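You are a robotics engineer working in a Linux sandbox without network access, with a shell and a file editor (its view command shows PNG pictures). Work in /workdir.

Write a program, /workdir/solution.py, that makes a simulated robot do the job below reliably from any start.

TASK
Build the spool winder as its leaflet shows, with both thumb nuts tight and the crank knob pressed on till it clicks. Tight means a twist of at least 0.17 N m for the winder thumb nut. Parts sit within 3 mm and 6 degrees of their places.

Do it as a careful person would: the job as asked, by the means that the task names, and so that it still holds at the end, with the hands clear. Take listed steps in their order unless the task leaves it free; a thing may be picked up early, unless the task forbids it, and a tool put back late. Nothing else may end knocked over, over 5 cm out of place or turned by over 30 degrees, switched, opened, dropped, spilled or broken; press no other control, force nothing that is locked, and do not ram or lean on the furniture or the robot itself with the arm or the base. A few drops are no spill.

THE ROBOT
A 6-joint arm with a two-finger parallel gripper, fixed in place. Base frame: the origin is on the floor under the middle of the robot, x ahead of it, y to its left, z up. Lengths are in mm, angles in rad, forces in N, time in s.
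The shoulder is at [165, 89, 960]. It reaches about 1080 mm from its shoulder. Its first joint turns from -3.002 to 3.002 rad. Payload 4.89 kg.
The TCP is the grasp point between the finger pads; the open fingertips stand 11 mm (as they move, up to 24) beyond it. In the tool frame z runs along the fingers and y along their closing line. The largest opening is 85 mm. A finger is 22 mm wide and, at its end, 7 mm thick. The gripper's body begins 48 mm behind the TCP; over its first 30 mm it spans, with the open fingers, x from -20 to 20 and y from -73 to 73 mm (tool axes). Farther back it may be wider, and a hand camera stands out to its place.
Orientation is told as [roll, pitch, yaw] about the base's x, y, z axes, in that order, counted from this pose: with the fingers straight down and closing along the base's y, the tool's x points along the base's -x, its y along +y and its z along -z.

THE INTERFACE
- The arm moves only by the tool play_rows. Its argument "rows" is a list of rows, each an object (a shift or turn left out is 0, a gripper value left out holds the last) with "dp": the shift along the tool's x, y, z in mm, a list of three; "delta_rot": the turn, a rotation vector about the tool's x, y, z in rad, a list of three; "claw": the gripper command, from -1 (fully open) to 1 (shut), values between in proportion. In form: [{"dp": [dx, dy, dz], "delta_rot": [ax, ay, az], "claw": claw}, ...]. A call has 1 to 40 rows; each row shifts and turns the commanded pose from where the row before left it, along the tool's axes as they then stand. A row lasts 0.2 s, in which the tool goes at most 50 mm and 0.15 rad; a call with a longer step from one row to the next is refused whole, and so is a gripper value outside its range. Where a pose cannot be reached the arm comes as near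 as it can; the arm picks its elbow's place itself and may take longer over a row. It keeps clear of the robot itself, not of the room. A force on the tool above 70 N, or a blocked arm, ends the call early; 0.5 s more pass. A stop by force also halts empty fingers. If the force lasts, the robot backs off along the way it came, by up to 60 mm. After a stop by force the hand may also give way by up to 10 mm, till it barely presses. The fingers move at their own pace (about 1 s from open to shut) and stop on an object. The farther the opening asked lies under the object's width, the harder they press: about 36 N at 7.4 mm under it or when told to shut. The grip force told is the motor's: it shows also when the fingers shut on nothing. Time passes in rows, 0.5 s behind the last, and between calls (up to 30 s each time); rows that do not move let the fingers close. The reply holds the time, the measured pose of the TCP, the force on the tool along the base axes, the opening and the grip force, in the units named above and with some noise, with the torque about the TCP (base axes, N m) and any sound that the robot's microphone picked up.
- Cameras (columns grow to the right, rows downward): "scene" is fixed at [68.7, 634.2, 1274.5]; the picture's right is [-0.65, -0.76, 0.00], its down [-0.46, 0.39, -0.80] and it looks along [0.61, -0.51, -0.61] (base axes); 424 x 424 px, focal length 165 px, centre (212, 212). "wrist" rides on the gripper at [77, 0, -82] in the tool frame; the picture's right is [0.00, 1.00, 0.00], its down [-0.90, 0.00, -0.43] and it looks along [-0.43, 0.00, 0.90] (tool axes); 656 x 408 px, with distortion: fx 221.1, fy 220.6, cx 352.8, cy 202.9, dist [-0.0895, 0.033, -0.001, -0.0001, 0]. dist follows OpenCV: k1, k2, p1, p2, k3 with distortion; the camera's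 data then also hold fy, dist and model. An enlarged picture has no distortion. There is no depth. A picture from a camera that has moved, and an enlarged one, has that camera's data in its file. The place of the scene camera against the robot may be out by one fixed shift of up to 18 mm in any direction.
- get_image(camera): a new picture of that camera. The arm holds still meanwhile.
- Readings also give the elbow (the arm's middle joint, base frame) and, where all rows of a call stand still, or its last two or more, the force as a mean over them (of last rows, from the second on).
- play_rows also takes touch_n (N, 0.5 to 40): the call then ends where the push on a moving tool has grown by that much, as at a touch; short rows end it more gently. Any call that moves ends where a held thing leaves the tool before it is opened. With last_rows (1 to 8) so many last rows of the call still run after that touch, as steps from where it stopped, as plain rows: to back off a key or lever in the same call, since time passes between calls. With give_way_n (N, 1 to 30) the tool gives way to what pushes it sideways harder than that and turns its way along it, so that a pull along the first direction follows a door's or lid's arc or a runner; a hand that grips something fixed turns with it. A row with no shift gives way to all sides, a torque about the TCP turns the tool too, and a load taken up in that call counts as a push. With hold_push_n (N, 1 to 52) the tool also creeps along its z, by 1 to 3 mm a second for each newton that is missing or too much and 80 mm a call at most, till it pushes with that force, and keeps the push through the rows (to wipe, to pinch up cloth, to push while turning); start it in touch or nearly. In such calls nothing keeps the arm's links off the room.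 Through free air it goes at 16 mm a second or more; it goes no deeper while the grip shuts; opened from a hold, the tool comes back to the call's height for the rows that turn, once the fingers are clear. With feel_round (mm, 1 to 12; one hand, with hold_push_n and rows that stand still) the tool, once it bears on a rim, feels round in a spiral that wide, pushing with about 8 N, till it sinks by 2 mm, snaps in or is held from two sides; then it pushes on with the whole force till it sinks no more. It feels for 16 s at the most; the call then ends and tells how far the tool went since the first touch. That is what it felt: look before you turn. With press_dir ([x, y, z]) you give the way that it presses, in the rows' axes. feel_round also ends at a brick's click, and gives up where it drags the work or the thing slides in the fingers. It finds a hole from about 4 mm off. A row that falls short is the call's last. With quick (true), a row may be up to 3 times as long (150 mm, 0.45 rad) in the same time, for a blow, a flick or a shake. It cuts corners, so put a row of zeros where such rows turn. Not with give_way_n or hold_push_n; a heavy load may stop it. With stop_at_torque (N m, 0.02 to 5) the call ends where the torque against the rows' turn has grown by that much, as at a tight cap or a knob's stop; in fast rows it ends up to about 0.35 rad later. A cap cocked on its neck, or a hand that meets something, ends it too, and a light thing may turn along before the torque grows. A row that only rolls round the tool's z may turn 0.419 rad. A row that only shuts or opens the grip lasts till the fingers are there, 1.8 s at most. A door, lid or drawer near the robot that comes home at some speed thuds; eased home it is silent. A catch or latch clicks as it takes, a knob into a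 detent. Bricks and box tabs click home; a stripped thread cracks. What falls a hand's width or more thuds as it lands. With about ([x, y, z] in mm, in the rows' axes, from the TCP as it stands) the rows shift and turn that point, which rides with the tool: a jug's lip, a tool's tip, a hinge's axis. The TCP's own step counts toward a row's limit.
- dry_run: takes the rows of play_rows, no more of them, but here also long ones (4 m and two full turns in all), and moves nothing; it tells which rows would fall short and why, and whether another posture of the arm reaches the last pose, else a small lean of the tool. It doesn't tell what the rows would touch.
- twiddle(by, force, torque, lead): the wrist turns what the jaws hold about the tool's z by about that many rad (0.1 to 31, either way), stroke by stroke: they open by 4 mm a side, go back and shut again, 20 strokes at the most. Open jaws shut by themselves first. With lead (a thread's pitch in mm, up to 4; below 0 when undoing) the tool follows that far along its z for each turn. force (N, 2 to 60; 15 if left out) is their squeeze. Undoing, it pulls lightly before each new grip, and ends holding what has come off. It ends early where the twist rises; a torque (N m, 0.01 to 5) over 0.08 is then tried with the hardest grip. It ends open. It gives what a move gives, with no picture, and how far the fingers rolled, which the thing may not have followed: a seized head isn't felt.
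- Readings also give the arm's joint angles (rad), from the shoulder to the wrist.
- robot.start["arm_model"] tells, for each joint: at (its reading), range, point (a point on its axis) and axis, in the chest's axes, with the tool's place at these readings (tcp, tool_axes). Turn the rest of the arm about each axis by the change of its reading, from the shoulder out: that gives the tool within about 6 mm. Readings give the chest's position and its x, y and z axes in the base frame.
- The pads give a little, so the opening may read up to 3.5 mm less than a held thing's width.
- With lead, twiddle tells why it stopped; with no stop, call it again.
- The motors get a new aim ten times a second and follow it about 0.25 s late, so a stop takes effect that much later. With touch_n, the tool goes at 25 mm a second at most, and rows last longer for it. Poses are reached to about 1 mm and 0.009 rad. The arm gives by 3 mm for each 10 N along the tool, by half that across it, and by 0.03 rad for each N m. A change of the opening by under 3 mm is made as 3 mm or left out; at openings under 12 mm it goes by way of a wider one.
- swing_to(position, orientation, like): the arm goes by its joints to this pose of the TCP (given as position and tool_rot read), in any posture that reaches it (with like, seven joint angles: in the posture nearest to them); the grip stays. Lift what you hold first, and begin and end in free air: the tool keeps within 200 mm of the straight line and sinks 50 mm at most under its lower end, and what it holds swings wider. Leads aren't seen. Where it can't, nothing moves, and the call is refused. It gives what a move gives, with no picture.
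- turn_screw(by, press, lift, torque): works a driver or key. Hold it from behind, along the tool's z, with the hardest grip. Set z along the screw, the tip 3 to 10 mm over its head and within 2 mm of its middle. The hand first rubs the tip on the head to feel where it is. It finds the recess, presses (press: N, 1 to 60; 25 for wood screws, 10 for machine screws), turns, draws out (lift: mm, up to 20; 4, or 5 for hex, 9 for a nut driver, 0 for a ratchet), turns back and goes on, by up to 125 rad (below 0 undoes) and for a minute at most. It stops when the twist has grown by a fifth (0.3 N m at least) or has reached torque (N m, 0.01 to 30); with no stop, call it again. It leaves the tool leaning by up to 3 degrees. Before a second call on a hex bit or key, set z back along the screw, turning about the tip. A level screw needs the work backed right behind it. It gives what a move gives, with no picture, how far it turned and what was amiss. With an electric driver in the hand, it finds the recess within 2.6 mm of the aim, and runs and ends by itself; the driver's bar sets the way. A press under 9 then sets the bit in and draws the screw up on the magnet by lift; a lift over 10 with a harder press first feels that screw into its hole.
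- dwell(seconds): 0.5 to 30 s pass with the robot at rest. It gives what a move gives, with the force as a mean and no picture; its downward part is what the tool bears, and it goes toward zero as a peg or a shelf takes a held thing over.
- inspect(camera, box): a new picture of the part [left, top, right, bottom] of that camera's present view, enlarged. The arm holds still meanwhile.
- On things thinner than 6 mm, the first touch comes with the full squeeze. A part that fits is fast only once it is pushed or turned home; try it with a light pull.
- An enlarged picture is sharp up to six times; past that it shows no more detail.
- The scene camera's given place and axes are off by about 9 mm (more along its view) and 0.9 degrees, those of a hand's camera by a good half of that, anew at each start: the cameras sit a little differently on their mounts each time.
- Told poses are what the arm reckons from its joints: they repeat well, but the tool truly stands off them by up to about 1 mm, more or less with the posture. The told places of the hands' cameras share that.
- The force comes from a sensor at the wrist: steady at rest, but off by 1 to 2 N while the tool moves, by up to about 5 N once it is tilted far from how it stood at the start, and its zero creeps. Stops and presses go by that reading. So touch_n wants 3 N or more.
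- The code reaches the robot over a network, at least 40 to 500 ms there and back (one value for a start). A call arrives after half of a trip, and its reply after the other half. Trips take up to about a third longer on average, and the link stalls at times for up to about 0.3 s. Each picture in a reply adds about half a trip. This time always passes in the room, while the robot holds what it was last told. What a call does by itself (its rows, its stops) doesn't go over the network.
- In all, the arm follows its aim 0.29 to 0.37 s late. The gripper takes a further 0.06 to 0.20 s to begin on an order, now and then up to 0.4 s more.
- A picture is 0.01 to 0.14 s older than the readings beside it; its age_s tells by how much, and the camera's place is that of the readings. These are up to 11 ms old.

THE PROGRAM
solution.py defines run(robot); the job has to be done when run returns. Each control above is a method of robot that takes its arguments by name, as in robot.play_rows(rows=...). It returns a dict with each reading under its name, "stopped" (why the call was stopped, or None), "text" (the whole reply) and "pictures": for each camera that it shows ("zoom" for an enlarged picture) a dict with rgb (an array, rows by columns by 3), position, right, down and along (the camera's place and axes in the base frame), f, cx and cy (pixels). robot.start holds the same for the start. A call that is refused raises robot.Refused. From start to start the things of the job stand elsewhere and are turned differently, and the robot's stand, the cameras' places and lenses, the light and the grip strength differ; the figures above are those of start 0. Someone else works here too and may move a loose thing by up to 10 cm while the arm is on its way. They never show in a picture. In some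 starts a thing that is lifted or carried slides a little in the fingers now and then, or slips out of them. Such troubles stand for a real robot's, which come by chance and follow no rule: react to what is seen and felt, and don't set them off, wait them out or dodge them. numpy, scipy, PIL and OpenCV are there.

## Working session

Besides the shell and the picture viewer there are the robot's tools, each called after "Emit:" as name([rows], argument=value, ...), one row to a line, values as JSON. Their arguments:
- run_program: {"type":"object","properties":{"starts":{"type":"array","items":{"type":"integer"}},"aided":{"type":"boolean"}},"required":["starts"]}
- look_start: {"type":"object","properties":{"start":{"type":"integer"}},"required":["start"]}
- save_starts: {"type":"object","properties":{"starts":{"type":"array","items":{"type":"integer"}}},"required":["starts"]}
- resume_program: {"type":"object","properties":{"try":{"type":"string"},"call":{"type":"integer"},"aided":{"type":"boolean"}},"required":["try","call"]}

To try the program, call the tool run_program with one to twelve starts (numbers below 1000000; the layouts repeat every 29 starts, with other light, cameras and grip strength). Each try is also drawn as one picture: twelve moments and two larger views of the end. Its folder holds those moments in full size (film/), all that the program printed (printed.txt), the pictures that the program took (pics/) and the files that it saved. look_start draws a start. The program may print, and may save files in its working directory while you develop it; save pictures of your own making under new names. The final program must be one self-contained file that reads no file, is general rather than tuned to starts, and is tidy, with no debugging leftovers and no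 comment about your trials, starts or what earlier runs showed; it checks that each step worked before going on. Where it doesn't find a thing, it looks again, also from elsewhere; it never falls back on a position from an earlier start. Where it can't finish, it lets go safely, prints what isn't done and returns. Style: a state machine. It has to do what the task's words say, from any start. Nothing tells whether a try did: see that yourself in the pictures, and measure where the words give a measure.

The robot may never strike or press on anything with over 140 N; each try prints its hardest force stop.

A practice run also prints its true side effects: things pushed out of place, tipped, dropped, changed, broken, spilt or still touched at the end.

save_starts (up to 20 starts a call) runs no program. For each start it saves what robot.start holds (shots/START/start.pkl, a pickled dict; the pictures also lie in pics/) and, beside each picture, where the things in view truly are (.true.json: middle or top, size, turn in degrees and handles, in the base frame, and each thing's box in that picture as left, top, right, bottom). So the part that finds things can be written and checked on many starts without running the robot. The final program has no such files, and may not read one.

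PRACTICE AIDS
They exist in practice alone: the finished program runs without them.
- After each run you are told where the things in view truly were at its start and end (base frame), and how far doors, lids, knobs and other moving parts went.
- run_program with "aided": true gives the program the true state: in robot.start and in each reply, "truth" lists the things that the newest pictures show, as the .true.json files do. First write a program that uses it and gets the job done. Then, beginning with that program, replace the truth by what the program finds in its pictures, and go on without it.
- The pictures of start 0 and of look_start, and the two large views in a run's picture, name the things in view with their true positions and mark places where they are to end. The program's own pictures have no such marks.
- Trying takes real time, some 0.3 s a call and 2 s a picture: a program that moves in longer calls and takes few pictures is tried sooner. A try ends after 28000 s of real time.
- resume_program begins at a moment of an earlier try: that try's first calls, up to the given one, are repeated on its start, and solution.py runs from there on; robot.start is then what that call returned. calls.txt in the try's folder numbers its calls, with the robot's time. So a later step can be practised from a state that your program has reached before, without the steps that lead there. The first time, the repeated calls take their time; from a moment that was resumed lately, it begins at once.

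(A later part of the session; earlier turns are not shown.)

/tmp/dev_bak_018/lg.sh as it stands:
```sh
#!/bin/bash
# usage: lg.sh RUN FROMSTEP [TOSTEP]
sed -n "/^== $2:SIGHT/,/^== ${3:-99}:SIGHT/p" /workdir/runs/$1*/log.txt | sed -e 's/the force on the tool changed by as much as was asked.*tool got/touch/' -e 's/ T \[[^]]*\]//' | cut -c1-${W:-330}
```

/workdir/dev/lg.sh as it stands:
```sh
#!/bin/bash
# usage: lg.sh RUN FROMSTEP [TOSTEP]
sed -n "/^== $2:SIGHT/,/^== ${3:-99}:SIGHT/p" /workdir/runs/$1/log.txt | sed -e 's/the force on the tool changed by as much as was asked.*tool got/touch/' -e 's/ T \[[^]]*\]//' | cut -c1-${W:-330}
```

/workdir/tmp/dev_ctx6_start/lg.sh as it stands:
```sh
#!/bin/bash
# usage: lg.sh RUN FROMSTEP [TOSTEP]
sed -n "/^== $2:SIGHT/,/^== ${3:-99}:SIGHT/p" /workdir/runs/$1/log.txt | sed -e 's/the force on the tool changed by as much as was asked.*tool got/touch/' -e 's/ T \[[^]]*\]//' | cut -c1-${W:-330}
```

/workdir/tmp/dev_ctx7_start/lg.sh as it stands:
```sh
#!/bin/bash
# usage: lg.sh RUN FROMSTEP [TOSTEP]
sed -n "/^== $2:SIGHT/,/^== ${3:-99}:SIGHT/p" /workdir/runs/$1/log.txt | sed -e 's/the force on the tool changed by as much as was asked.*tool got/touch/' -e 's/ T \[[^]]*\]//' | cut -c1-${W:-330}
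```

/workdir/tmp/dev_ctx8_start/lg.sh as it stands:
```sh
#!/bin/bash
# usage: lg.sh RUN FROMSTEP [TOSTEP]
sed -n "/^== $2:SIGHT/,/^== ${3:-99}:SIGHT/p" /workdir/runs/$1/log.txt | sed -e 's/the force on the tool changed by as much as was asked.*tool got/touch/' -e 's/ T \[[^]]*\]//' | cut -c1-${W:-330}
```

```bash
cd /workdir; W=170 dev/lg.sh 028_start35 15 | head -150
```

```text
== 15:SIGHT crank call 583 clock 1464.4 real 1024
sight q 0.61 [-0.23  0.14  0.15] spin 91
locate crank 2 False q 0.64 lead 0.40 tilt 0
plan crank cost 0.77 slant 0 lean 0 0  open 38.0 38.0 drop 0.0 
last look q 0.68 share 1.00 [ 0.16  0.11 -0.13]
   grip F [-0.3  0.3  0.6] op 25.5 t 1493.4 
in hand q 0.52 share 0.89 [-0.4   0.96  1.39] [-0.1 -0.3  1.2]
aim [ 0.61  0.06 18.67]
   lower gap -0.5 F [-0.6  0.1  1.9] op 25.5 t 1511.6 
on seat q 0.60 [-0.13 -0.16  0.74] tilt 2.5
== 16:SIGHT spool hub call 613 clock 1524.4 real 1053
sight q 0.59 [-0.13  0.31 -0.21] spin 2
locate spool hub 2 False q 0.54 lead 0.36 tilt 1
plan spool hub cost 0.66 slant 0 lean 0 0  open 64.0 64.0 drop 0.0 
last look q 0.57 share 1.00 [ 0.1  -0.03 -0.18]
   grip F [-0.3  0.3  1.9] op 52.1 t 1558.9 
   !! call 633 16:FIT stopped in row 6: the held thing left the tool; the commanded pose is now the measured one
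Setback in FIT: the arm stopped on its way: stopped in row 6: the held thing left the tool; the commanded pose is now the measured one
== 16:RECOVER spool hub call 633 clock 1563.5 real 1069
Looking for a missing spool hub.
== 16:SEARCH spool hub call 635 clock 1567.2 real 1069
adopt spool hub 0.56 [165. 193.   6.] tilt 1
locate spool hub 2 True q 0.63 lead 0.35 tilt 1
plan spool hub cost 0.52 slant 0 lean 0 0  open 64.0 64.0 drop 0.0 
last look q 0.52 share 1.00 [ 0.37  0.   -0.18]
   grip F [-0.2  0.3  1.7] op 51.3 t 1626.3 
in hand q 0.57 share 0.92 [-0.5  -0.5   0.04] [-0.   0.7 -0. ]
aim [ 0.16  0.19 17.77]
   lower gap 12.5 F [-0.3  0.3  1.4] op 51.3 t 1637.4 stopped in row 7: touch
   bear gap 12.4 F [-0.5  0.3  3. ] op 51.3 t 1639.0 
   bear gap 12.5 F [-0.3  0.2  1.1] op 51.3 t 1640.6 
   bear gap 12.4 F [-0.4  0.   2.9] op 51.3 t 1642.2 
   bear gap 12.4 F [-0.1  0.1  2.7] op 51.3 t 1643.7 
   bear gap 12.6 F [-0.1  0.4  2.8] op 51.3 t 1645.3 
   bear gap 12.6 F [ 0.  -0.1  2.9] op 51.3 t 1646.8 
   bear gap 12.6 F [-0.3  0.4  3.4] op 51.3 t 1648.5 
   bear gap 12.8 F [-0.1  0.2  0.7] op 51.3 t 1650.0 
   bear gap 12.7 F [-0.1 -0.1  2.5] op 51.3 t 1651.6 
   bear gap 12.8 F [ 1.2 -0.6  2.8] op 51.3 t 1653.1 
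   bear gap 13.0 F [ 2.3 -1.1  3. ] op 51.3 t 1654.7 
   bear gap 13.3 F [ 1.9 -0.6  3.4] op 51.3 t 1656.2 
   bear gap 13.6 F [ 2.2 -1.2  2.3] op 51.3 t 1657.7 
   bear gap 13.6 F [ 2.  -0.9  2.7] op 51.3 t 1659.3 
   bear gap 13.4 F [ 1.1 -0.5  2.7] op 51.3 t 1660.8 
   bear gap 13.0 F [2.1 1.3 2.6] op 51.3 t 1662.4 
   bear gap 12.4 F [2.3 0.6 1.4] op 51.3 t 1663.9 
   bear gap 11.9 F [0.8 0.8 0.3] op 51.3 t 1665.4 out of reach, approached as far as the arm can: row 3 (row 3: joint 6 at its end (1 is at the shoulder); short by 0.0 mm
Setback in FIT: the hub does not sink onto its square
== 16:RECOVER spool hub call 682 clock 1665.4 real 1181
   lower gap 0.1 F [0.  0.3 0.7] op 51.3 t 1682.1 stopped in row 37: touch
== 16:SIGHT spool hub call 688 clock 1685.0 real 1190
sight q 0.58 [0.   0.68 0.36] spin 19
locate spool hub 2 False q 0.60 lead 0.38 tilt 0
plan spool hub cost 0.52 slant 0 lean 0 0  open 64.0 64.0 drop 0.0 
last look q 0.55 share 1.00 [-0.06  0.2  -0.  ]
   grip F [-0.3  0.4  0.4] op 51.3 t 1716.5 
in hand q 0.55 share 0.91 [-0.69 -0.65 -0.38] [ 0.1  0.7 -0. ]
aim [-0.12 -0.06 18.45]
   lower gap -0.0 F [-0.6 -0.2  2.4] op 51.3 t 1729.3 
   lower gap -0.0 F [-0.8  0.1  7.1] op 51.3 t 1730.8 
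on seat q 0.67 [ 0.49 -0.29 -0.06] tilt 0.3
== 17:SIGHT guide post call 718 clock 1742.0 real 1220
sight q 0.65 [-0.28 -0.12  0.08] spin -0
locate guide post 2 False q 0.59 lead 0.09 tilt 0
plan guide post cost 0.87 slant 20 lean 20 20  open 28.0 28.0 drop 0.0 
last look q 0.60 share 0.94 [0.05 0.1  0.06]
   grip F [0.3 1.3 1. ] op 15.6 t 1782.1 
   !! call 738 17:FIT stopped in row 14: the held thing left the tool; the commanded pose is now the measured one
Setback in FIT: the arm stopped on its way: stopped in row 14: the held thing left the tool; the commanded pose is now the measured one
== 17:RECOVER guide post call 738 clock 1788.4 real 1248
Looking for a missing guide post.
== 17:SEARCH guide post call 740 clock 1791.6 real 1250
adopt guide post 0.46 [91. 83.  8.] tilt 89
locate guide post 2 True q 0.57 lead 0.10 tilt 90
plan guide post NONE
plan guide post NONE
Setback in SHIFT: the hand has no room to take or fit the guide post
== 17:RECOVER guide post call 758 clock 1820.9 real 1289
locate guide post 2 False q 0.51 lead 0.09 tilt 90
plan guide post NONE
plan guide post NONE
Setback in SHIFT: the hand has no room to take or fit the guide post
== 17:RECOVER guide post call 763 clock 1847.9 real 1309
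locate guide post 2 False q 0.50 lead 0.08 tilt 90
plan guide post NONE
plan guide post NONE
Looking for a missing guide post.
== 17:SEARCH guide post call 767 clock 1865.6 real 1325
adopt guide post 0.48 [91. 83.  8.] tilt 89
locate guide post 2 True q 0.58 lead 0.12 tilt 90
plan guide post NONE
plan guide post NONE
Setback in SHIFT: the hand has no room to take or fit the guide post
== 17:RECOVER guide post call 783 clock 1903.1 real 1358
locate guide post 2 False q 0.50 lead 0.07 tilt 90
plan guide post NONE
plan guide post NONE
Setback in SHIFT: the hand has no room to take or fit the guide post
== 17:RECOVER guide post call 788 clock 1929.1 real 1375
locate guide post 2 False q 0.49 lead 0.09 tilt 90
plan guide post NONE
plan guide post NONE
Setback in SHIFT: the hand has no room to take or fit the guide post
== 17:RECOVER guide post call 792 clock 1946.7 real 1390
locate guide post 2 False q 0.49 lead 0.07 tilt 90
plan guide post NONE
plan guide post NONE
Looking for a missing guide post.
== 17:SEARCH guide post call 796 clock 1963.4 real 1404
adopt guide post 0.48 [91. 83.  8.] tilt 89
locate guide post 2 True q 0.57 lead 0.11 tilt 90
plan guide post NONE
plan guide post NONE
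Setback in SHIFT: the hand has no room to take or fit the guide post
== 17:RECOVER guide post call 812 clock 2000.5 real 1432
locate guide post 2 False q 0.50 lead 0.08 tilt 90
plan guide post NONE
plan guide post NONE
Setback in SHIFT: the hand has no room to take or fit the guide post
== 17:LEAVE guide post call 817 clock 2025.4 real 1450
Not done: guide post, crank knob, guide roller
calls 818 pics 215 clock 2035.8 real 1452
```

```bash
cd /workdir; cat dev/pa_job.py
```

```text
# ----------------------------------------------------------------------------- the job

@dataclass(eq=False)
class Fixture:
    """A hole's mouth or a stud's top on the base plate."""
    shape: Shape
    place: np.ndarray


@dataclass(eq=False)
class Step:
    """One part of the leaflet: what it goes on, its foot's height over the plate, and how it is fitted."""
    kind: Kind
    supports: list
    level: float
    fit: object
    part: Part = None


def leaflet():
    studs = [Fixture(STUD, place + UP * 58.0) for place in STUDS]
    axles = [Step(AXLE, [Fixture(Shape().bore(4.05, 0.0), hole)], -11.6, Hand.fit_pin) for hole in AXLE_HOLES]
    spacers = [Step(SPACER, [axle], 0.0, Hand.fit_loose) for axle in axles[2:]]
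    gears = [Step(kind, [axle], level, Hand.fit_gear) for kind, axle, level in zip(
        (CRANK_GEAR, DOUBLE_GEAR, IDLER_GEAR, SPINDLE_GEAR), axles, (0.3, 0.3, 12.2, 12.2))]
    pillars = [Step(PILLAR, [stud], 0.0, Hand.fit_loose) for stud in studs]
    bridge = Step(BRIDGE, studs, 34.2, Hand.fit_loose)
    nuts = [Step(NUT, [stud], 43.8, Hand.slide_home) for stud in studs]
    crank = Step(CRANK, [gears[0]], 45.4, Hand.fit_crank)
    hub = Step(HUB, [gears[3]], 45.3, Hand.fit_hub)
    post = Step(POST, [Fixture(Shape().bore(5.05, 0.0), POST_HOLE)], -10.7, Hand.fit_pin)
    knob = Step(KNOB, [crank], 56.0, Hand.fit_knob)
    roller = Step(ROLLER, [post], 86.6, Hand.fit_loose)
    return [*axles, *spacers, *gears, *pillars, bridge, *nuts, crank, hub, post, knob, roller]


PATIENCE = 20         # grasps, searches and setbacks in one step before the job is given up


class State(Enum):
    FIND_KIT = auto()
    CALIBRATE = auto()
    SURVEY = auto()
    TOUCH_PLATE = auto()
    NEXT_STEP = auto()
    SIGHT = auto()
    LOCATE = auto()
    SEARCH = auto()
    PLAN = auto()
    MAKE_ROOM = auto()
    SHIFT = auto()
    PICK = auto()
    FIT = auto()
    SET_DOWN = auto()
    TIGHTEN = auto()
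    PRESS = auto()
    CHECK = auto()
    ALIGN = auto()
    RECOVER = auto()
    LEAVE = auto()
    DONE = auto()


class Builder:
    """The state machine. Each state is the method of its name and returns the next state."""

    def __init__(self, robot):
        self.robot, self.arm = robot, Arm(robot)
        self.eye, self.kin = Eye(robot, self.arm), self.arm.kin
        self.world = World(self.kin, None)
        self.pilot = Pilot(self.arm, self.eye, self.world)
        self.gauge = Gauge(self.pilot)
        self.hand = Hand(self.gauge)
        self.steps, self.sightings, self.tiles, self.doubted, self.fallen = leaflet(), [], [], [], set()
        self.step = self.part = self.seat = self.travel = self.grasp = self.fastening = self.lost_at = None
        self.surveys = self.searches = self.attempts = self.detours = 0
        self.parking = self.level_known = False

    def run(self):
        state = State.FIND_KIT
        while state is not State.DONE:
            self.attempts += state in (State.PLAN, State.SEARCH, State.ALIGN, State.RECOVER)
            if self.attempts > PATIENCE:
                state = State.LEAVE
            TAG(state, self)
            try:
                state = getattr(self, state.name.lower())()
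            except (Setback, self.robot.Refused, ValueError, cv2.error) as trouble:
                print("Setback in %s: %s" % (state.name, trouble))
                LOG(traceback.format_exc()[-900:]) if not isinstance(trouble, Setback) else None
                state = State.DONE if state is State.LEAVE else State.RECOVER
        undone = [step.kind.name for step in self.steps if step.part is None]
        print("Not done: " + ", ".join(undone) if undone else "The spool winder is built.")

    @property
    def away(self):
        return bearing(self.world.kit.R[:, 1])

    def find_kit(self):
        arm, eye, origin = self.arm, self.eye, self.kin.origin
        first, level = self.kin.azimuth(arm.pose.p), max(arm.pose.p[2], origin[2] + 150.0)
        self.pilot.go(arm.line(arm.aim, arm.aim.shifted(UP * (level - arm.aim.p[2])), 40.0))
        for side in (0.0, 0.7, -0.7, 1.3, -1.3):
            tool = Pose(origin * vec(1, 1, 0) + heading(first + side) * 470.0 + UP * level, tool_rotation(first + side, -0.15))
            self.pilot.go(arm.arc(arm.aim, tool), opening=MAX_OPENING, rest=1)
            bridge = spot_bridge(eye.take([0, 0, *eye.size]), origin)
            if bridge is None:
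                continue
            self.pilot.go(arm.arc(arm.aim, eye.viewpoint(bridge.apply([0, 80, 0]), bearing(bridge.R[:, 1]), 0.25, 400.0, 0.1)), rest=1)
            picture = eye.frame(bridge.apply(grid((-220, 220), (-50, 230), [0])))
            self.world.kit = spot_plate(picture, bridge.p[2])
            if self.world.kit is not None:
                eye.gains = white_balance(picture, self.world.kit)
                return State.CALIBRATE
        raise Setback("the winder's base is not in sight")

    def calibrate(self):
        """Finds the camera's mounting error and the kit frame from many views of the plate's holes."""
        kit, terrain, self.sightings = self.world.kit, self.world.terrain(), []
        for x, y, side, slant, distance in ((-170, 20, 0.0, 0.1, 400), (170, 20, 0.0, 0.1, 400), (0, 130, 0.0, 0.1, 400),
                                            (0, 20, 0.0, 0.7, 280), (0, 20, -1.4, 0.3, 210), (0, 20, 0.0, 0.35, 200),
                                            (0, 20, 1.4, 0.3, 210)):
            self.pilot.look_from(kit.apply([x, y, 0]), self.away + side, slant, distance, terrain)
            picture = self.eye.frame(kit.apply(grid((-100, 100), (-22, 75), [0])))
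            pixels = plate_holes_in(picture, kit)
            if pixels is not None:
                self.sightings.append((picture, pixels))
        if len(self.sightings) < 5:
            raise Setback("the plate's holes show in only %d views" % len(self.sightings))
        self.eye.mount_error, self.world.kit, misfit = adjust(self.sightings, kit)
        LOG("cal", len(self.sightings), self.eye.mount_error.p.round(2), self.world.kit.p.round(2), round(misfit, 3))
        if misfit > 0.6:
            raise Setback("the views of the plate disagree by %.1f mm" % misfit)
        kit = self.world.kit
        self.world.parts = [Part(kind, Pose(kit.apply(place), kit.R)) for kind, place in (
            *((AXLE, place) for place in RACK_PLACES[:4]), (POST, RACK_PLACES[4] + UP * 3.0), (BRIDGE, BRIDGE_REST))]
        return State.SURVEY

    def tile_picture(self, middle):
        return self.eye.frame(middle + grid((-175, 175), (-122, 122), [0]) @ self.world.kit.R.T)

    def survey(self):
        """Looks down on the whole table, tile by tile, each time from slightly different places."""
        terrain, tiles = self.world.terrain(), []
        shift = 25.0 * heading(2.4 * self.surveys) * bool(self.surveys)
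        self.surveys += 1
        for column, x in enumerate((-345, -115, 115, 345)):
            for y in (-140, 30, 200)[::1 if column % 2 else -1]:
                middle = self.world.kit.apply(vec(x, y, BOARD) + shift)
                self.pilot.look_from(middle, self.away, 0.1, 400.0, terrain)
                tiles.append((middle, self.tile_picture(middle)))
        survey = Survey(self.world, [picture for _, picture in tiles], self.fallen)
        survey.run(self.doubted)
        LOG("survey", len(self.world.parts))
        self.world.cloths, self.tiles = survey.cloths(), self.tiles or tiles
        return State.LOCATE if self.level_known else State.TOUCH_PLATE

    def touch_plate(self):
        """Takes the plate's height from a light touch of the fingertips on a bare part of it."""
        arm, kit, terrain, opening = self.arm, self.world.kit, self.world.terrain(), 20.0
        tools = [Pose(kit.apply([x, 28.0, fingertip(opening)]), tool_rotation(self.away)) for x in (10, 60, -50, 100, -100)]
        tool = next((tool for tool in tools if terrain.hand_gap(tool, opening, terrain.ROOMY) > -1.0), None)
        if tool is None:
            raise Setback("no bare place on the plate")
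        self.pilot.travel(tool.shifted(UP * 8.0), terrain, opening=opening)
        touched = arm.move(tool.shifted(UP * -6.0), step=1.5, touch_n=4.0)
        level = arm.pose.p[2] - fingertip(opening)
        self.pilot.go(arm.line(arm.aim, tool.shifted(UP * 20.0), 10.0))
        if not touched or abs(level - kit.p[2]) > 4.0:
            raise Setback("the plate is not felt where it is seen")
        self.eye.mount_error, self.world.kit, misfit = adjust(self.sightings, kit, level)
        LOG("cal", self.eye.mount_error.p.round(2), self.world.kit.p.round(2), round(misfit, 3))
        for part in self.world.parts:
            part.pose = part.pose.shifted(self.world.kit.p - kit.p)
        for _, picture in self.tiles:
            picture.camera = picture.told @ self.eye.mount_error
        self.level_known = True
        return State.NEXT_STEP

    def next_step(self):
        self.step = next((step for step in self.steps if step.part is None), None)
        self.searches = self.attempts = self.detours = self.arm.clicks = 0
        self.seat = self.fastening = None
        return State.SIGHT if self.step else State.LEAVE

    def sight(self):
        """Measures the peg, pegs or hole that the step's part goes on, and from them its seat."""
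        step, tops = self.step, []
        for support in step.supports:
            if isinstance(support, Fixture):
                expected = Pose(self.world.kit.apply(support.place), self.world.kit.R)
                tops.append(self.gauge.sight(support.shape, expected, np.zeros(3)).p)
                if norm((tops[-1] - expected.p)[:2]) > 1.2:
                    self.world.follow_board((tops[-1] - expected.p) * vec(1, 1, 0))
            else:
                part = support.part
                part.pose = self.gauge.sight(part.kind.shape, part.pose, UP * part.kind.height, part)
                tops.append(part.pose.apply(part.kind.peg))
        yaw = bearing(self.world.kit.R[:, 0])
        if step.kind is BRIDGE:
            yaw = bearing(tops[1] - tops[0])
        elif step.kind is CRANK:
            yaw += wrap(bearing(step.supports[0].part.pose.R[:, 0]) - yaw, np.pi / 2)
        top = np.mean(tops, axis=0)
        self.seat = Pose(vec(*top[:2], self.world.kit.p[2] + step.level), turn(UP * yaw))
        self.travel = top[2] - self.seat.p[2]
        return State.LOCATE

    def locate(self):
        """Measures the nearest loose part of the step's kind, once all that has fallen is accounted for."""
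        kind = self.step.kind
        unsure = [part for part in self.world.parts if part.fallen]
        loose = [part for part in self.world.parts if not part.placed and part.kind in lookalikes(kind)
                 and (part.kind is kind or not part.measured)]
        if not unsure and (not loose or self.searches < 3 and any(map(self.world.lacks, self.fallen))):
            return State.SEARCH
        self.part = min(unsure or loose, key=lambda part: (part.kind is not kind, norm(part.centre - self.seat.p)))
        if not self.gauge.locate(self.part):
            return self.miss(self.part)
        if self.part.kind is not kind:
            return State.LOCATE
        if self.on_peg(self.part.pose) and (kind in (NUT, KNOB) or self.seated(self.part.pose)):
            return self.fasten()
        return State.PLAN

    def miss(self, part):
        """Forgets a part that is not where it was taken to be."""
        print("Looking for a missing %s." % part.kind.name)
        self.world.parts.remove(part)
        self.fallen.update(lookalikes(part.kind))
        if part.fallen and not part.measured:
            self.doubted.append(part)
        else:
            self.lost_at, self.searches = self.lost_at if part.fallen else part.centre, 0
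        return State.SEARCH

    def search(self):
        """Looks for what has changed since the first survey: where a part was lost, then all over the table."""
        self.searches += 1
        if self.searches % 7 == 0:
            self.doubted.clear()
        if self.lost_at is None or self.searches % 3 == 0:
            return State.SURVEY
        reach = 230.0 if self.searches % 3 == 1 else np.inf
        tiles = [(middle, before) for middle, before in self.tiles if norm((middle - self.lost_at)[:2]) < reach]
        terrain, pictures = self.world.terrain(), []
        for middle, before in tiles:
            self.pilot.travel(before.tool, terrain, opening=MAX_OPENING)
            pictures.append(self.tile_picture(middle))
        Survey(self.world, pictures, self.fallen, [before for _, before in tiles]).run(self.doubted)
        return State.LOCATE

    def plan_fitting(self, planner):
        kind = self.step.kind
        period = kind.spin if kind in (CRANK_GEAR, CRANK, BRIDGE) else 0.0
        drops = [drop for drop in (4.0, 9.0, 15.0) if drop < self.travel - 8.0 and kind in (SPACER, PILLAR, ROLLER)]
        return planner.plan(holds(kind), self.seat, period, [0.0] + drops)

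    def plan(self):
        """Plans to fit the part at once or, failing that, to set it down where it can be taken for that."""
        planner = Planner(self.world, self.part)
        self.grasp = self.plan_fitting(planner)
        self.parking = self.grasp is None
        if self.parking:
            self.grasp = next((plan for plan in islice(planner.parkings(), 10)
                               if self.plan_fitting(planner.supposing(plan.goal))), None)
        if not self.grasp and self.part.pose.tilt > 1.4 and not self.part.kind.lies:
            self.grasp = planner.turn_over()
        LOGPLAN(self)
        return State.PICK if self.grasp else State.MAKE_ROOM

    def make_room(self):
        """Plans to move a loose part that keeps the hand from the step's part or from its seat."""
        part, places = self.part, (self.part.centre, self.seat.p)
        stuck = not Planner(self.world, part).ways_to_park()
        self.detours += 1

        def distance(other):
            return min(norm((other.centre - place)[:2]) for place in places[:2 - stuck]) - 2.0 * other.kind.radius

        def hinders(other):
            planner = Planner(self.world, part, other)
            return bool(planner.ways_to_park() if stuck else self.plan_fitting(planner))

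        near = sorted((other for other in self.world.parts if other is not part and not other.placed
                       and distance(other) < 90.0), key=distance)[:5]
        for other in [*filter(hinders, near)] or near * (self.detours % 2 == 0):
            if not self.gauge.locate(other):
                return self.miss(other)
            self.grasp = next(Planner(self.world, other).parkings(places), None)
            if self.grasp:
                self.part = other
                LOGPLAN(self)
                return State.PICK
        return State.SHIFT

    def shift(self):
        """Sets the part down anywhere else or, where it cannot be taken, pushes it into the open."""
        part, planner = self.part, Planner(self.world, self.part)
        self.grasp = next(planner.parkings(), None)
        LOGPLAN(self)
        if self.grasp:
            return State.PICK
        for tool, shift in planner.pushes():
            part.pose = part.pose.shifted(unit(shift) * (self.hand.push(tool, shift) - PUSH_SLACK))
            part.fallen, self.lost_at = True, part.centre
            return State.LOCATE
        if self.detours % 4 == 3:
            self.doubted.append(part)
            return self.miss(part)
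        raise Setback("the hand has no room to take or fit the %s" % part.kind.name)

    def pick(self):
        self.lost_at = self.part.centre
        self.hand.pick(self.part, self.grasp)
        return State.SET_DOWN if self.parking else State.FIT

    def fit(self):
        hand = self.hand
        hand.carry(self.travel + 4.0)
        self.step.fit(hand, self.travel)
        hand.release()
        self.seat = Pose(vec(*self.part.pose.p[:2], self.seat.p[2]), hand.goal.R)
        hand.withdraw()
        return self.fasten()

    def set_down(self):
        self.hand.carry(6.0 + self.grasp.place.drop)
        self.hand.set_down()
        self.hand.release()
        self.hand.withdraw()
        self.lost_at = self.part.centre
        return State.LOCATE

    def fasten(self):
        """The state that follows once the part is on its peg."""
        self.fastening = {NUT: State.TIGHTEN, KNOB: State.PRESS}.get(self.step.kind)
        return self.fastening or State.CHECK

    def tool_over_seat(self, height, opening):
        """The upright tool whose fingertips stand this high over the seat."""
        return Pose(self.seat.p + UP * (height + fingertip(opening)), tool_rotation(self.kin.azimuth(self.seat.p)))

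    def tighten(self):
        hand, tool = self.hand, self.tool_over_seat(4.7, NUT.width)
        height = float(np.clip(self.part.pose.p[2] - self.seat.p[2], 0.0, 8.0))
        hand.fingers_to(tool.shifted(UP * height), NUT.width + 12.0)
        self.part.pose = self.seat
        hand.run_down(tool, height)
        twist = hand.tighten(tool)
        hand.withdraw()
        if twist < LEAST_TWIST:
            raise Setback("the nut bears a twist of only %.2f N m" % twist)
        print("A thumb nut bears a twist of %.2f N m." % twist)
        return State.CHECK

    def press(self):
        if not self.arm.clicks:
            self.hand.press(self.tool_over_seat(KNOB.height, 0.0))
            self.hand.withdraw(25.0)
        if not self.arm.clicks:
            raise Setback("the knob has not clicked")
        return State.CHECK

    def on_peg(self, pose):
        return norm((pose.p - self.seat.p)[:2]) < 2.5 and pose.tilt < 0.2

    def seated(self, pose):
        return self.on_peg(pose) and abs(pose.p[2] - self.seat.p[2]) < 1.9 and pose.tilt < 0.085

    def check(self):
        """Looks whether the part sits in its place. The knob's place goes round with the crank."""
        part, knob = self.part, self.part.kind is KNOB
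        fit = self.gauge.on_seat(part, self.seat, 14.0 if knob else 3.0)
        if fit.quality < 0.25:
            self.fastening = None
            raise Setback("the %s is not seen on its seat" % part.kind.name)
        part.pose = fit.pose
        if knob:
            crank = self.step.supports[0].part
            crank.pose = Pose(crank.pose.p, turn(UP * bearing(fit.pose.p - crank.pose.p)))
            self.seat = Pose(vec(*crank.pose.apply(CRANK.peg)[:2], self.seat.p[2]), self.seat.R)
        if not self.seated(fit.pose):
            raise Setback("the %s stands %.1f mm off its seat" % (part.kind.name, norm(fit.pose.p - self.seat.p)))
        if knob and abs(self.crank_offset) > 0.05 and self.attempts < PATIENCE - 6:
            return State.ALIGN
        part.placed, self.step.part = True, part
        return State.NEXT_STEP

    @property
    def crank_offset(self):
        """The turn that would make the crank point along the bridge, as the leaflet shows it."""
        return wrap(bearing(self.world.kit.R[:, 0]) - bearing(self.step.supports[0].part.pose.R[:, 0]))

    def align(self):
        angle, centre = self.crank_offset, self.step.supports[0].part.pose.p
        self.hand.wind(self.tool_over_seat(8.0, KNOB.width), angle + 0.02 * np.sign(angle), centre)
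        self.part.pose = self.seat = self.seat.turned(UP * angle, centre)
        self.hand.withdraw(30.0)
        return State.CHECK

    def recover(self):
        """Frees the hand after a setback and picks the state from which to try again."""
        arm, hand = self.arm, self.hand
        arm.aim = arm.pose
        if hand.holding:
            hand.put_back()
            return State.LOCATE if self.on_peg(self.part.pose) else State.SIGHT
        if hand.part is not None:
            last = arm.pose @ hand.held
            hand.let_go()
            self.lost_at = last.p
            if self.on_peg(last):
                self.part.pose = self.seat
            return State.LOCATE if norm((last.p - self.part.pose.p)[:2]) < 60.0 else self.miss(self.part)
        if not self.world.parts:
            return State.FIND_KIT
        if not self.level_known:
            return State.SURVEY
        return self.fastening or (State.LOCATE if self.seat else State.SIGHT)

    def leave(self):
        """Lets go of what the hand may still hold, on whatever is under it, and takes the hand clear."""
        arm = self.arm
        arm.aim = arm.pose
        if self.hand.holding:
            arm.move(arm.aim.shifted(UP * -250.0), step=4.0, touch_n=4.0)
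            self.hand.let_go()
        arm.move(arm.aim.shifted(UP * 60.0), step=20.0)
        return State.DONE


def run(robot):
    Builder(robot).run()
```

View /workdir/runs/028_start35/film.png

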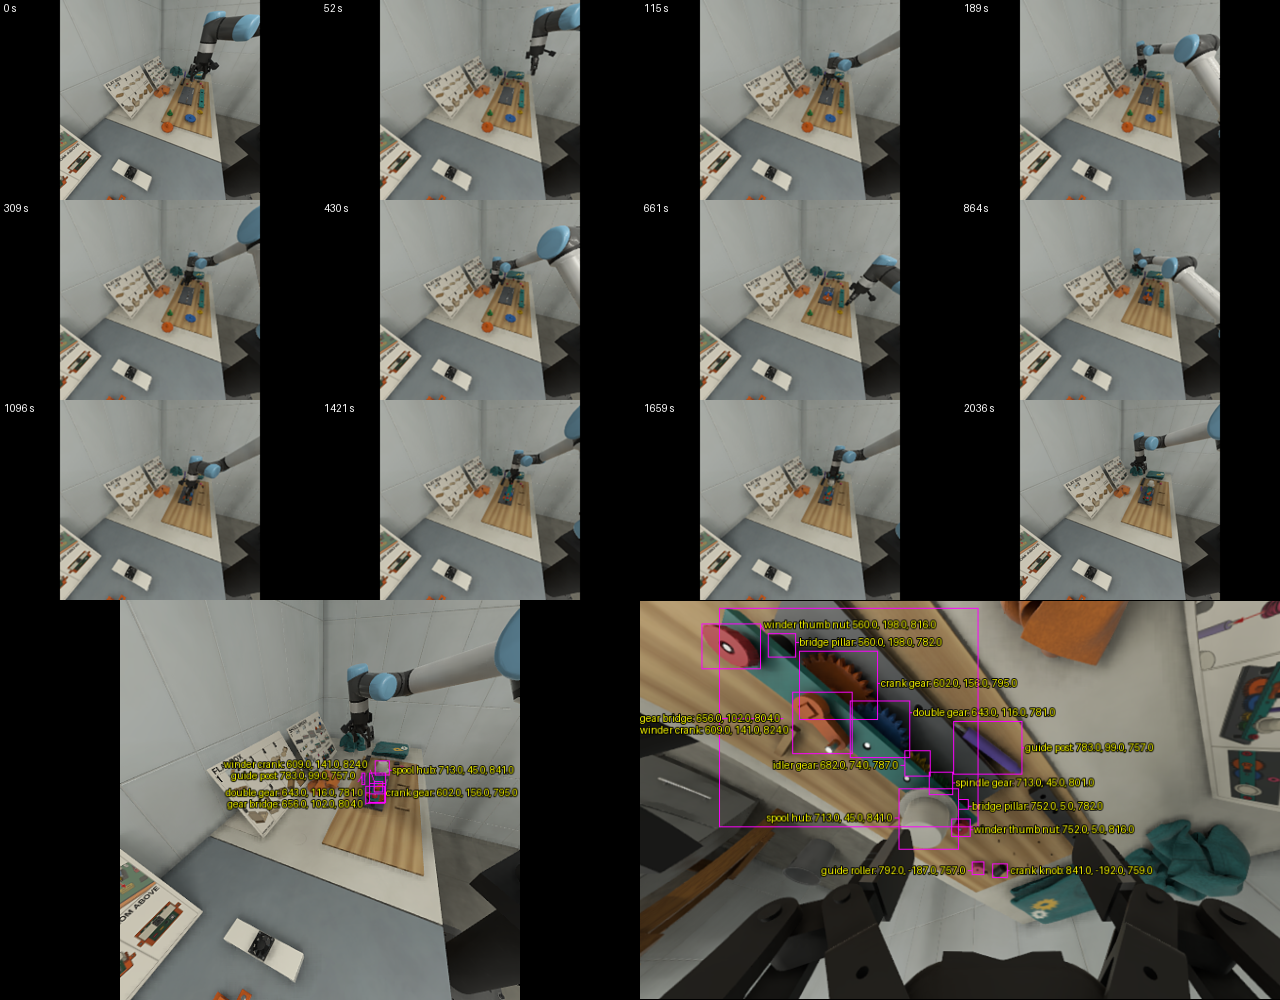

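```bash
cd /workdir; cat dev/p8_grasp.py dev/p5_world.py
```

```text
# ----------------------------------------------------------------------------- planning a grasp

SPINS = np.arange(24) * np.pi / 12
THIN = 10.0          # a lying part thinner than this is taken with the fingertips on the ground
PUSH_SLACK = 8.0     # how far the fingertips go before they meet a part that they push


@dataclass(eq=False)
class Hold:
    """A way for the pads to take a part: its pose and the grip's middle, in the tool frame."""
    cost: float
    held: Pose
    grip: np.ndarray
    width: float

    @property
    def attitude(self):
        return self.held.R.tobytes()

    @property
    def by_ends(self):
        return abs(self.held.axis[1]) > 0.5


@lru_cache(maxsize=None)
def side_holds(kind, width, low, high):
    """The holds that close across a cylinder of the part, the firmest and straightest first."""
    tip, line = fingertip(width), np.outer(np.linspace(low, high, 160), UP)
    found = []
    for slant in np.radians(span(150, 10)):
        R = turn([0.0, slant, 0.0]) @ TOOL_DOWN
        heights = np.arange(max(low - 3.0, high - 32.0), high + 3.0, 2.0 if slant else 1.0) + 0.7
        asides = span(12, 2) if slant else span(4, 4)
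        if width < THIN:
            corner = 11.0 * abs(np.cos(slant)) - width / 2 + vec(0.8, 1.3)
            asides = np.r_[asides, corner, -corner]
        for height, aside in grid(heights, asides):
            held = Pose(UP * tip - R @ vec(aside, 0.0, height), R)
            x, _, z = held.apply(line).T
            inside = np.minimum(11.0 - np.abs(x), np.minimum(tip - z, z - tip + 36.0))
            length = (inside > 1.0).mean() * (high - low)
            if length > min(4.5, 0.3 * width) and inside.max() > min(3.5, 0.22 * width) and held.apply(kind.peg)[2] > -32.0:
                cost = (0.2 * abs(slant) + 3.0 / min(length, 20.0) + 3.0 / min(inside.max(), 9.0) + 0.002 * length
                        + (0.15 if slant else 0.02 * abs(aside)))
                found.append(Hold(cost, held, held.apply(line[inside > 1.0].mean(0)), width))
    return sorted(found, key=lambda hold: hold.cost)


def holds(kind):
    return side_holds(kind, kind.width, *kind.zone)


@lru_cache(maxsize=None)
def end_holds(kind):
    """The holds that take a lying part by its two ends."""
    tip, found = fingertip(kind.height), []
    for side, spin, depth, aside in grid((-1, 1), SPINS[:3] / 3, np.arange(-0.5, kind.width / 2 - 1.0), span(9, 3)):
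        grip, R = vec(aside, 0.0, tip - depth), turn([side * np.pi / 2, 0.0, 0.0]) @ turn(UP * spin)
        found.append(Hold(6.0 / (depth + 4.0) + 0.04 * abs(aside), Pose(grip - R @ kind.centre, R), grip, kind.height))
    return sorted(found, key=lambda hold: hold.cost)


@dataclass
class Stance:
    """Where the tool stands, how wide its fingers open there, and how far short of the seat it lets go."""
    cost: float
    tool: Pose
    opening: float
    drop: float


@dataclass
class Plan:
    cost: float
    pick: Stance
    place: Stance
    held: Pose
    hold: Hold

    @property
    def goal(self):
        return self.place.tool @ self.held


class Planner:
    """Finds a hold with which the hand has room both to take a part and to put it in its place."""

    ROOM = ((0.0, 12.0, 4), (0.15, 9.0, 2), (0.45, 6.0, 1), (0.9, 4.0, 0))    # cost, spare opening, margin

    def __init__(self, world, part, *without):
        self.world, self.kin, self.part, self.kind = world, world.kin, part, part.kind
        self.terrain = world.terrain(part, *without)
        self.ends = [part.pose]
        if self.kind.reversible and part.pose.tilt > 1.0:
            self.ends.append(flipped(self.kind, part.pose))
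        self.known_picks, self.at_pick = {}, {}

    def posture_cost(self, tool):
        """The cost of the arm's posture, or None where the pose is too flat or far out of reach."""
        lean, sideways = np.pi - tool.tilt, abs(tool.R[2, 1])
        if lean > 1.15 or sideways > 0.5:
            return None
        spare, roll, _ = self.kin.solve(tool)
        if spare < -25.0 or abs(roll) > self.kin.roll_limit:
            return None
        return 0.02 * roll ** 2 + 0.5 * lean ** 2 + 2.0 * sideways ** 2 + 0.3 * ramp(spare, 30.0, 0.0)

    def clears_part(self, tool, held, width):
        """Whether the fingers pass the part itself when they come straight down to this hold."""
        points = held.inverse().apply(np.vstack(hand_points(round(width + 3))))
        points = points[np.linalg.norm(points - self.kind.centre, axis=1) < self.kind.radius + 25.0]
        up = (tool @ held).R[2]
        return not any(self.kind.bulk.reaches(points + rise * up, 1.2) for rise in (0.0, 8.0, 20.0))

    def stance(self, tool, width, cost, drops):
        least = 0.4 if width < THIN else 1.5
        for drop in drops:
            raised = tool.shifted(UP * drop)

            def fits(spare, margin):
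                return all(self.terrain.hand_gap(raised, width + extra, margin) > least for extra in (0.0, spare))

            if (fits(*self.ROOM[-1][1:]) and self.kin.allows(raised) and self.kin.allows(tool.shifted(UP * 70.0))
                    and (arm_gap := self.terrain.arm_gap(raised)) > 5.0):
                room, spare = next((room, spare) for room, spare, margin in self.ROOM if fits(spare, margin))
                return Stance(cost + room + 0.06 * drop + ramp(arm_gap, 40.0, 0.0), tool, width + spare, drop)
        return None

    def stances(self, poses, hold, postures, drops=(0.0,)):
        """The stances with room for this hold at each spin of the poses, the best first."""
        back = hold.held.inverse()
        if hold.attitude not in postures:
            spun = [(k, pose.spun(spin)) for pose in poses for k, spin in enumerate(SPINS)]
            postures[hold.attitude] = [(k, pose, self.posture_cost(pose @ back)) for k, pose in spun]
        found = [(k, self.stance(pose @ back, hold.width, cost, drops))
                 for k, pose, cost in postures[hold.attitude] if cost is not None]
        return sorted((item for item in found if item[1]), key=lambda item: item[1].cost)

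    def picks(self, hold):
        """The stances from which the part can be taken with this hold, each with its spin's number."""
        if hold not in self.known_picks:
            self.known_picks[hold] = [(k, pick) for k, pick in self.stances(self.ends, hold, self.at_pick)
                                      if self.clears_part(pick.tool, hold.held.spun(-SPINS[k]), hold.width)]
        return self.known_picks[hold]

    def plan(self, choice, seat, period=0.0, drops=(0.0,)):
        """The best plan, with a hold of this choice, to the seat or to one spun by a multiple of period."""
        stride, best, at_place = max(1, round(period / SPINS[1])), None, {}
        for hold in choice:
            if best and hold.cost >= best.cost:
                break
            if hold.attitude in at_place and all(cost is None for _, _, cost in at_place[hold.attitude]):
                continue
            picks = self.picks(hold)
            if not picks or best and hold.cost + picks[0][1].cost >= best.cost:
                continue
            for j, place in self.stances([seat], hold, at_place, drops):
                for k, pick in picks:
                    cost = hold.cost + pick.cost + place.cost
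                    if (j - k) % stride == 0 and (best is None or cost < best.cost):
                        best = Plan(cost, pick, place, hold.held.spun(-SPINS[k]), hold)
        return best

    def ways_to_park(self):
        """The choices of holds that can take the part, each with the tilt at which to set it down."""
        kind = self.kind
        ways = [(holds(kind), tilt) for tilt, rests in ((0.0, kind.stands), (np.pi / 2, kind.lies)) if rests]
        if kind.lies and kind.height < 60.0 and self.part.pose.tilt > 1.0:
            ways.append((end_holds(kind), np.pi / 2))
        return [(choice, tilt) for choice, tilt in ways if any(map(self.picks, choice))]

    def parkings(self, avoid=()):
        """Plans that stand the part up on a free place of the board or, failing that, lay it down there."""
        away = bearing(self.world.kit.R[:, 1])
        for choice, tilt in self.ways_to_park():
            for way in (0.0, 0.8, -0.8, 1.57, -1.57) if tilt else (0.0,):
                R = turn(UP * (away + way)) @ turn([0.0, -tilt, 0.0]) if tilt else self.world.kit.R
                for place in self.world.free_places(self.part, R, avoid):
                    if plan := self.plan(choice, place, self.kind.spin if self.kind is BRIDGE else 0.0):
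                        yield plan

    def turn_over(self):
        """A plan that lets an overturned part go as nearly upright as the wrist allows, so that it tips onto its foot."""
        kind, plans = self.kind, []
        rims = [side_holds(kind, 2 * radius - 1.0, low, high) for radius, low, high in kind.teeth if radius < 30.0]
        for place in self.world.free_places(self.part, self.world.kit.R, ())[:2]:
            for hold, lean in product(chain(holds(kind), *rims), (-0.75, -0.55, 1.15)):
                for k, pick in self.picks(hold)[:1]:
                    held = hold.held.spun(-SPINS[k])
                    goal = self.world.rested(kind, tool_rotation(self.kin.azimuth(place.p), lean) @ held.R, place.p)
                    if goal.tilt < 1.3 and (stance := self.stance(goal @ held.inverse(), hold.width, 0.0, (0.0, 10.0, 20.0))):
                        plans.append(Plan(hold.cost + pick.cost + stance.cost + 5.0 * goal.tilt ** 2, pick, stance, held, hold))
        return min(plans, key=lambda plan: plan.cost, default=None)

    def supposing(self, pose):
        """The planner for the part once it has been moved to this pose."""
        return Planner(self.world, Part(self.kind, pose), self.part)

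    def pushes(self):
        """Ways to slide the part with the shut fingertips to where it can be taken: the first tool pose and the shift."""
        pose, centre, terrain = self.part.pose, self.part.centre, self.terrain
        points = pose.apply(self.kind.points)
        sunk = min(terrain.gaps(points, 0).min(), 0.0) - 1.5
        settled = turn(swing_between(pose.axis, UP)) @ pose.R if pose.tilt < 0.6 else pose.R
        for length, angle in grid((40.0, 100.0, 210.0), SPINS[::2] + bearing(self.world.kit.R[:, 0])):
            way = heading(angle)
            path = np.outer(np.linspace(0.0, length, int(length / 5)), way)
            if terrain.gaps((points + path[:, None]).reshape(-1, 3), 0).min() < sunk:
                continue
            tip = centre + way * (((points - centre) @ way).min() - 11.0 - PUSH_SLACK)
            for yaw, lean in [(angle + spin, 0.0) for spin in SPINS[::6]] + [(self.kin.azimuth(tip), 0.7)]:
                R = tool_rotation(yaw, lean)
                tool = Pose(tip - R[:, 2] * fingertip(0.0), R)
                rise = 2.5 - min(terrain.hand_gap(tool.shifted(step), 0.0, 2) for step in path[::2])
                ends = [tool.shifted(step + UP * rise) for step in path[[0, -1]]]
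                if rise < 2.0 and all(self.kin.allows(end) and terrain.arm_gap(end) > 5.0 for end in ends):
                    if self.supposing(self.world.rested(self.kind, settled, centre + way * (length - PUSH_SLACK))).ways_to_park():
                        yield ends[0], path[-1]
                    break


# ----------------------------------------------------------------------------- keeping clear

def box_points(x, y, z, spacing):
    """Points on the faces of a box."""
    axes = [np.linspace(low, high, int(np.ceil((high - low) / spacing)) + 1) for low, high in (x, y, z)]
    points = grid(*axes)
    return points[((points == points.min(0)) | (points == points.max(0))).any(1)]


@lru_cache(maxsize=None)
def hand_points(opening):
    """Points on the fingers and on the rest of the hand, in the tool frame."""
    half, tip = opening / 2, fingertip(opening)
    finger = np.vstack([box_points((-11, 11), (half, half + 7.5), (tip - 38, tip), 3.7),
                        box_points((-8, 8), (half + 7.5, half + 15), (tip - 36, tip - 6), 4.0),
                        box_points((-19, 19), (half, half + 32), (tip - 60, tip - 38), 7.0)])
    link = box_points((-20, 20), (0, max(half + 32, 62)), (-90, -48), 8.0)
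    barrel = [radius * heading(a) + UP * z for z in np.arange(-180, -89, 9) for a in np.arange(28) * np.pi / 14
              for radius in ((38.0,) if z < -90 else (20.0, 29.0, 38.0))]
    body = np.vstack([box_points((60, 94), (-12, 12), (-112, -81), 8.0), box_points((36, 60), (-12, 12), (-115, -95), 8.0),
                      box_points((-53, -29), (-15, 15), (-117, -82), 8.0), barrel])
    mirror = vec(1, -1, 1)
    return np.vstack([finger, finger * mirror]), np.vstack([link, link * mirror, body])


class Terrain:
    """The height of everything that the hand has to keep clear of, over a grid in the kit frame."""

    CORNER, SIZE = vec(-800.0, -450.0), (950, 1600)
    TIGHT, ROOMY, WIDE, ARM = 1, 5, 20, 46

    def __init__(self, kit, kin, solids, cloths):
        self.back, self.kin, self.maps = kit.inverse(), kin, {}
        self.heights = np.maximum(np.full(self.SIZE, TABLE, np.float32), cloths)
        for corners in solids:
            local = self.back.apply(corners)
            cells = np.rint((cv2.convexHull(local[:, :2].astype(np.float32))[:, 0] - self.CORNER) * 16).astype(np.int32)
            low = np.clip(cells.min(0) // 16, 0, None)
            patch = self.heights[low[1]:max(cells[:, 1].max() // 16 + 2, 0), low[0]:max(cells[:, 0].max() // 16 + 2, 0)]
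            if patch.size:
                mask = cv2.fillConvexPoly(np.zeros(patch.shape, np.uint8), cells - 16 * low, 1, shift=4)
                patch[mask > 0] = np.maximum(patch[mask > 0], local[:, 2].max())

    def gaps(self, points, margin):
        """How far each point stands above all that lies within the margin round it."""
        if margin not in self.maps:
            outline = cv2.MORPH_ELLIPSE if 1 < margin <= self.ROOMY else cv2.MORPH_RECT
            self.maps[margin] = cv2.dilate(self.heights, cv2.getStructuringElement(outline, (2 * margin + 1,) * 2))
        local = self.back.apply(points)
        cells = np.clip(np.rint(local[:, :2] - self.CORNER).astype(int), 0, np.array(self.SIZE[::-1]) - 1)
        return local[:, 2] - self.maps[margin][cells[:, 1], cells[:, 0]]

    def levels(self, points):
        return np.asarray(points)[:, 2] - self.gaps(points, self.TIGHT)

    def hit(self, eye, point):
        """Where the sight line through the point first comes near something."""
        line = point + unit(point - eye) * np.arange(-110.0, 30.0)[:, None]
        return line[np.argmax(np.r_[self.gaps(line[:-1], self.TIGHT) < 8.0, True])]

    def hand_gap(self, tool, opening, margin):
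        fingers, body = hand_points(round(opening))
        return min(self.gaps(tool.apply(fingers), margin).min(),
                   self.gaps(tool.apply(body), max(margin, self.ROOMY)).min() - 4.0)

    def arm_gap(self, tool):
        return self.gaps(self.kin.solve(tool)[2], self.ARM).min() - self.ARM

    def hides(self, point, eye, beyond):
        """The share of sight lines to a small patch round the point that something blocks."""
        sight = unit(eye - point)
        patch = point + grid(span(8, 4), span(8, 4), [0]) @ frame_along(sight).T
        lines = patch[:, None] + sight * np.arange(beyond, 150.0, 3.0)[:, None]
        return float((self.gaps(lines.reshape(-1, 3), self.TIGHT).reshape(len(patch), -1).min(1) < 0).mean())


class World:
    """What is known of the kit, the parts and the things round them."""

    def __init__(self, kin, kit):
        self.kin, self.kit, self.parts = kin, kit, []
        self.cloths = np.full(Terrain.SIZE, BOARD + 62.0, np.float32)

    def lacks(self, kind):
        alike = lookalikes(kind)
        return sum(part.kind in alike for part in self.parts) < sum(map(STOCK.get, alike))

    def terrain(self, *without):
        solids = [self.kit.apply(corners) for shape in (FIXTURES, SURROUNDINGS) for corners in shape.corners]
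        solids += [part.pose.apply(corners) for part in self.parts if part not in without
                   for corners in part.kind.bulk.corners]
        return Terrain(self.kit, self.kin, solids, self.cloths)

    def ground(self, points):
        """The height of the plate, the board or the table under the points."""
        x, y, _ = self.kit.inverse().apply(points).T
        on = [(x > left) & (x < right) & (y > front) & (y < back)
              for (left, right), (front, back) in ((PLATE_X, PLATE_Y), (BOARD_X, BOARD_Y))]
        return self.kit.p[2] + np.select(on, (0.0, BOARD), TABLE)

    def rested(self, kind, R, point):
        """The pose of a part turned by R that rests on the ground with its centre over the point."""
        return rest_on(kind, R, vec(*point[:2], self.ground([point])[0]))

    def follow_board(self, shift):
        """Takes up a small shift of the board, which slides on the table with all that stands on it."""
        for part in self.parts:
            if self.ground([part.centre])[0] > self.kit.p[2] + BOARD - 1.0:
                part.pose = part.pose.shifted(shift)
        self.kit = self.kit.shifted(shift)

    def free_places(self, part, R, avoid):
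        """Poses on the board where the part, turned by R, can rest with room round it, the handiest first."""
        terrain, rest = self.terrain(part), rest_on(part.kind, R, np.zeros(3))
        spots = self.kit.apply(grid(np.arange(-370, 380, 10), np.arange(-175, 120, 10), [BOARD]))
        outline = cv2.convexHull(rest.apply(part.kind.points)[:, :2].astype(np.float32))[:, 0]
        outline = np.column_stack([outline, np.zeros(len(outline))])[::len(outline) // 24 + 1]
        rim = outline / np.linalg.norm(outline, axis=1, keepdims=True)
        points = spots[:, None] + np.vstack([outline + 18.0 * rim, outline * 0.7, outline * 0.3])
        flat = terrain.gaps(points.reshape(-1, 3), terrain.WIDE).reshape(len(spots), -1).min(1) > -1.0
        under = (spots[:, None] + outline + 15.0 * rim).reshape(-1, 3)
        inside = self.ground(under).reshape(len(spots), -1).min(1) > spots[:, 2] - 1.0
        chosen = []
        for spot in sorted(spots[flat & inside], key=lambda spot: norm(spot - self.kit.p) + 0.5 * norm(spot - part.centre)):
            if (len(chosen) < 3 and all(norm(spot - other) > 60.0 for other in chosen)
                    and all(norm(spot - other) > 100.0 + part.kind.radius for other in avoid)
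                    and self.kin.solve(Pose(spot + UP * 40.0, tool_rotation(self.kin.azimuth(spot))))[0] > 40.0):
                chosen.append(spot)
        return [rest.shifted(spot) for spot in chosen]

    def blockers(self, point, without=None):
        """The shapes near this point that can hide something."""
        return [(FIXTURES, self.kit)] + [(part.kind.bulk, part.pose) for part in self.parts if part is not without
                                         and norm(part.centre - point) < part.kind.radius + 110.0]


class Pilot:
    """Takes the hand, with what it holds, from place to place above the terrain."""

    def __init__(self, arm, eye, world):
        self.arm, self.eye, self.world, self.kin = arm, eye, world, arm.kin

    def go(self, poses, **options):
        stopped = self.arm.follow(poses, **options)
        if stopped:
            raise Setback("the arm stopped on its way: " + stopped)

    def travel(self, goal, terrain, load=None, opening=None):
        """Rises as far as the way needs, goes round the first joint and sinks to the goal."""
        openings = {self.arm.opening, opening or self.arm.opening}

        def lowest_safe(pose):
            gap = min(terrain.arm_gap(pose) - 20.0, *(terrain.hand_gap(pose, width, terrain.WIDE) for width in openings))
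            if load is not None:
                gap = min(gap, terrain.gaps(pose.apply(load), terrain.WIDE).min())
            return pose.p[2] + max(0.0, 18.0 - gap)

        path = [self.arm.aim] + self.arm.arc(self.arm.aim, goal, step=25.0)
        levels = ndimage.maximum_filter1d([lowest_safe(pose) for pose in path], 5, mode="nearest")
        levels = np.minimum(np.maximum.accumulate(levels), np.maximum.accumulate(levels[::-1])[::-1])
        path = [pose.shifted(UP * (level - pose.p[2])) for pose, level in zip(path, levels)]
        if path[0].p[2] > self.arm.aim.p[2] + 2.0:
            self.go(self.arm.line(self.arm.aim, path[0], 20.0))
        path[0] = self.arm.aim
        way = [pose for a, b in zip(path, path[1:]) for pose in self.arm.line(a, b, 45.0, 0.14)]
        if path[-1].p[2] > goal.p[2] + 2.0:
            self.go(way, opening=opening)
            way, opening = self.arm.line(self.arm.aim, goal, 20.0), None
        self.go(way, opening=opening, rest=1)
        self.arm.aim = self.arm.pose
        if norm(goal.p - self.arm.aim.p) > 4.0:
            self.arm.settle(goal)
        if norm(goal.p - self.arm.aim.p) > 4.0:
            raise Setback("the arm fell short of a pose")

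    def can_look_from(self, tool, terrain):
        return (self.kin.allows(tool) and terrain.hand_gap(tool, MAX_OPENING, terrain.WIDE) > 15.0
                and terrain.arm_gap(tool) > 40.0)

    def look_from(self, point, yaw, slant, distance, terrain):
        """Takes the camera to the nearest thing to this view that the arm can reach."""
        azimuth = self.kin.azimuth(point)
        for share, more in ((1.0, 0.0), (1.0, 0.15), (1.0, 0.3), (0.5, 0.3), (0.5, 0.5), (0.0, 0.5), (0.0, 0.7)):
            for lean in (-0.25, 0.1):
                tool = self.eye.viewpoint(point, azimuth + share * wrap(yaw - azimuth), slant + more, distance,
                                          slant + more + lean)
                if self.can_look_from(tool, terrain):
                    return self.travel(tool, terrain, opening=MAX_OPENING)
        raise Setback("no place to look from")

    def study(self, point, radius, count, terrain, earlier=(), slant=0.6):
        """Close pictures of the ball round the point, from well separated and open sides."""
        azimuth, views = self.kin.azimuth(point), []
        for side, steep, further in grid(span(2.4, 0.4), (slant - 0.3, slant, slant + 0.3), (0, 70, 140)):
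            for lean in (-0.35, -0.05):
                tool = self.eye.viewpoint(point, azimuth + side, steep, 185.0 + radius + further, steep + lean)
                if self.can_look_from(tool, terrain):
                    camera = tool.apply(CAMERA_IN_TOOL.p)
                    cost = (0.12 * abs(side) + 0.8 * abs(steep - slant) + further / 300
                            + 1.5 * terrain.hides(point, camera, min(radius, 20.0)))
                    views.append((cost, unit(camera - point), tool))
                    break
        if not views:
            raise Setback("no place to look from")
        sights, pictures = [unit(picture.camera.p - point) for picture in earlier], []
        for _ in range(count):
            _, sight, tool = min(views, key=lambda view: view[0] + sum(
                3.0 * max(0.0, 0.8 - angle_between(view[1], other)) for other in sights))
            sights.append(sight)
            self.travel(tool, terrain, opening=MAX_OPENING)
            pictures.append(self.eye.close_up(point, radius))
        return pictures
```

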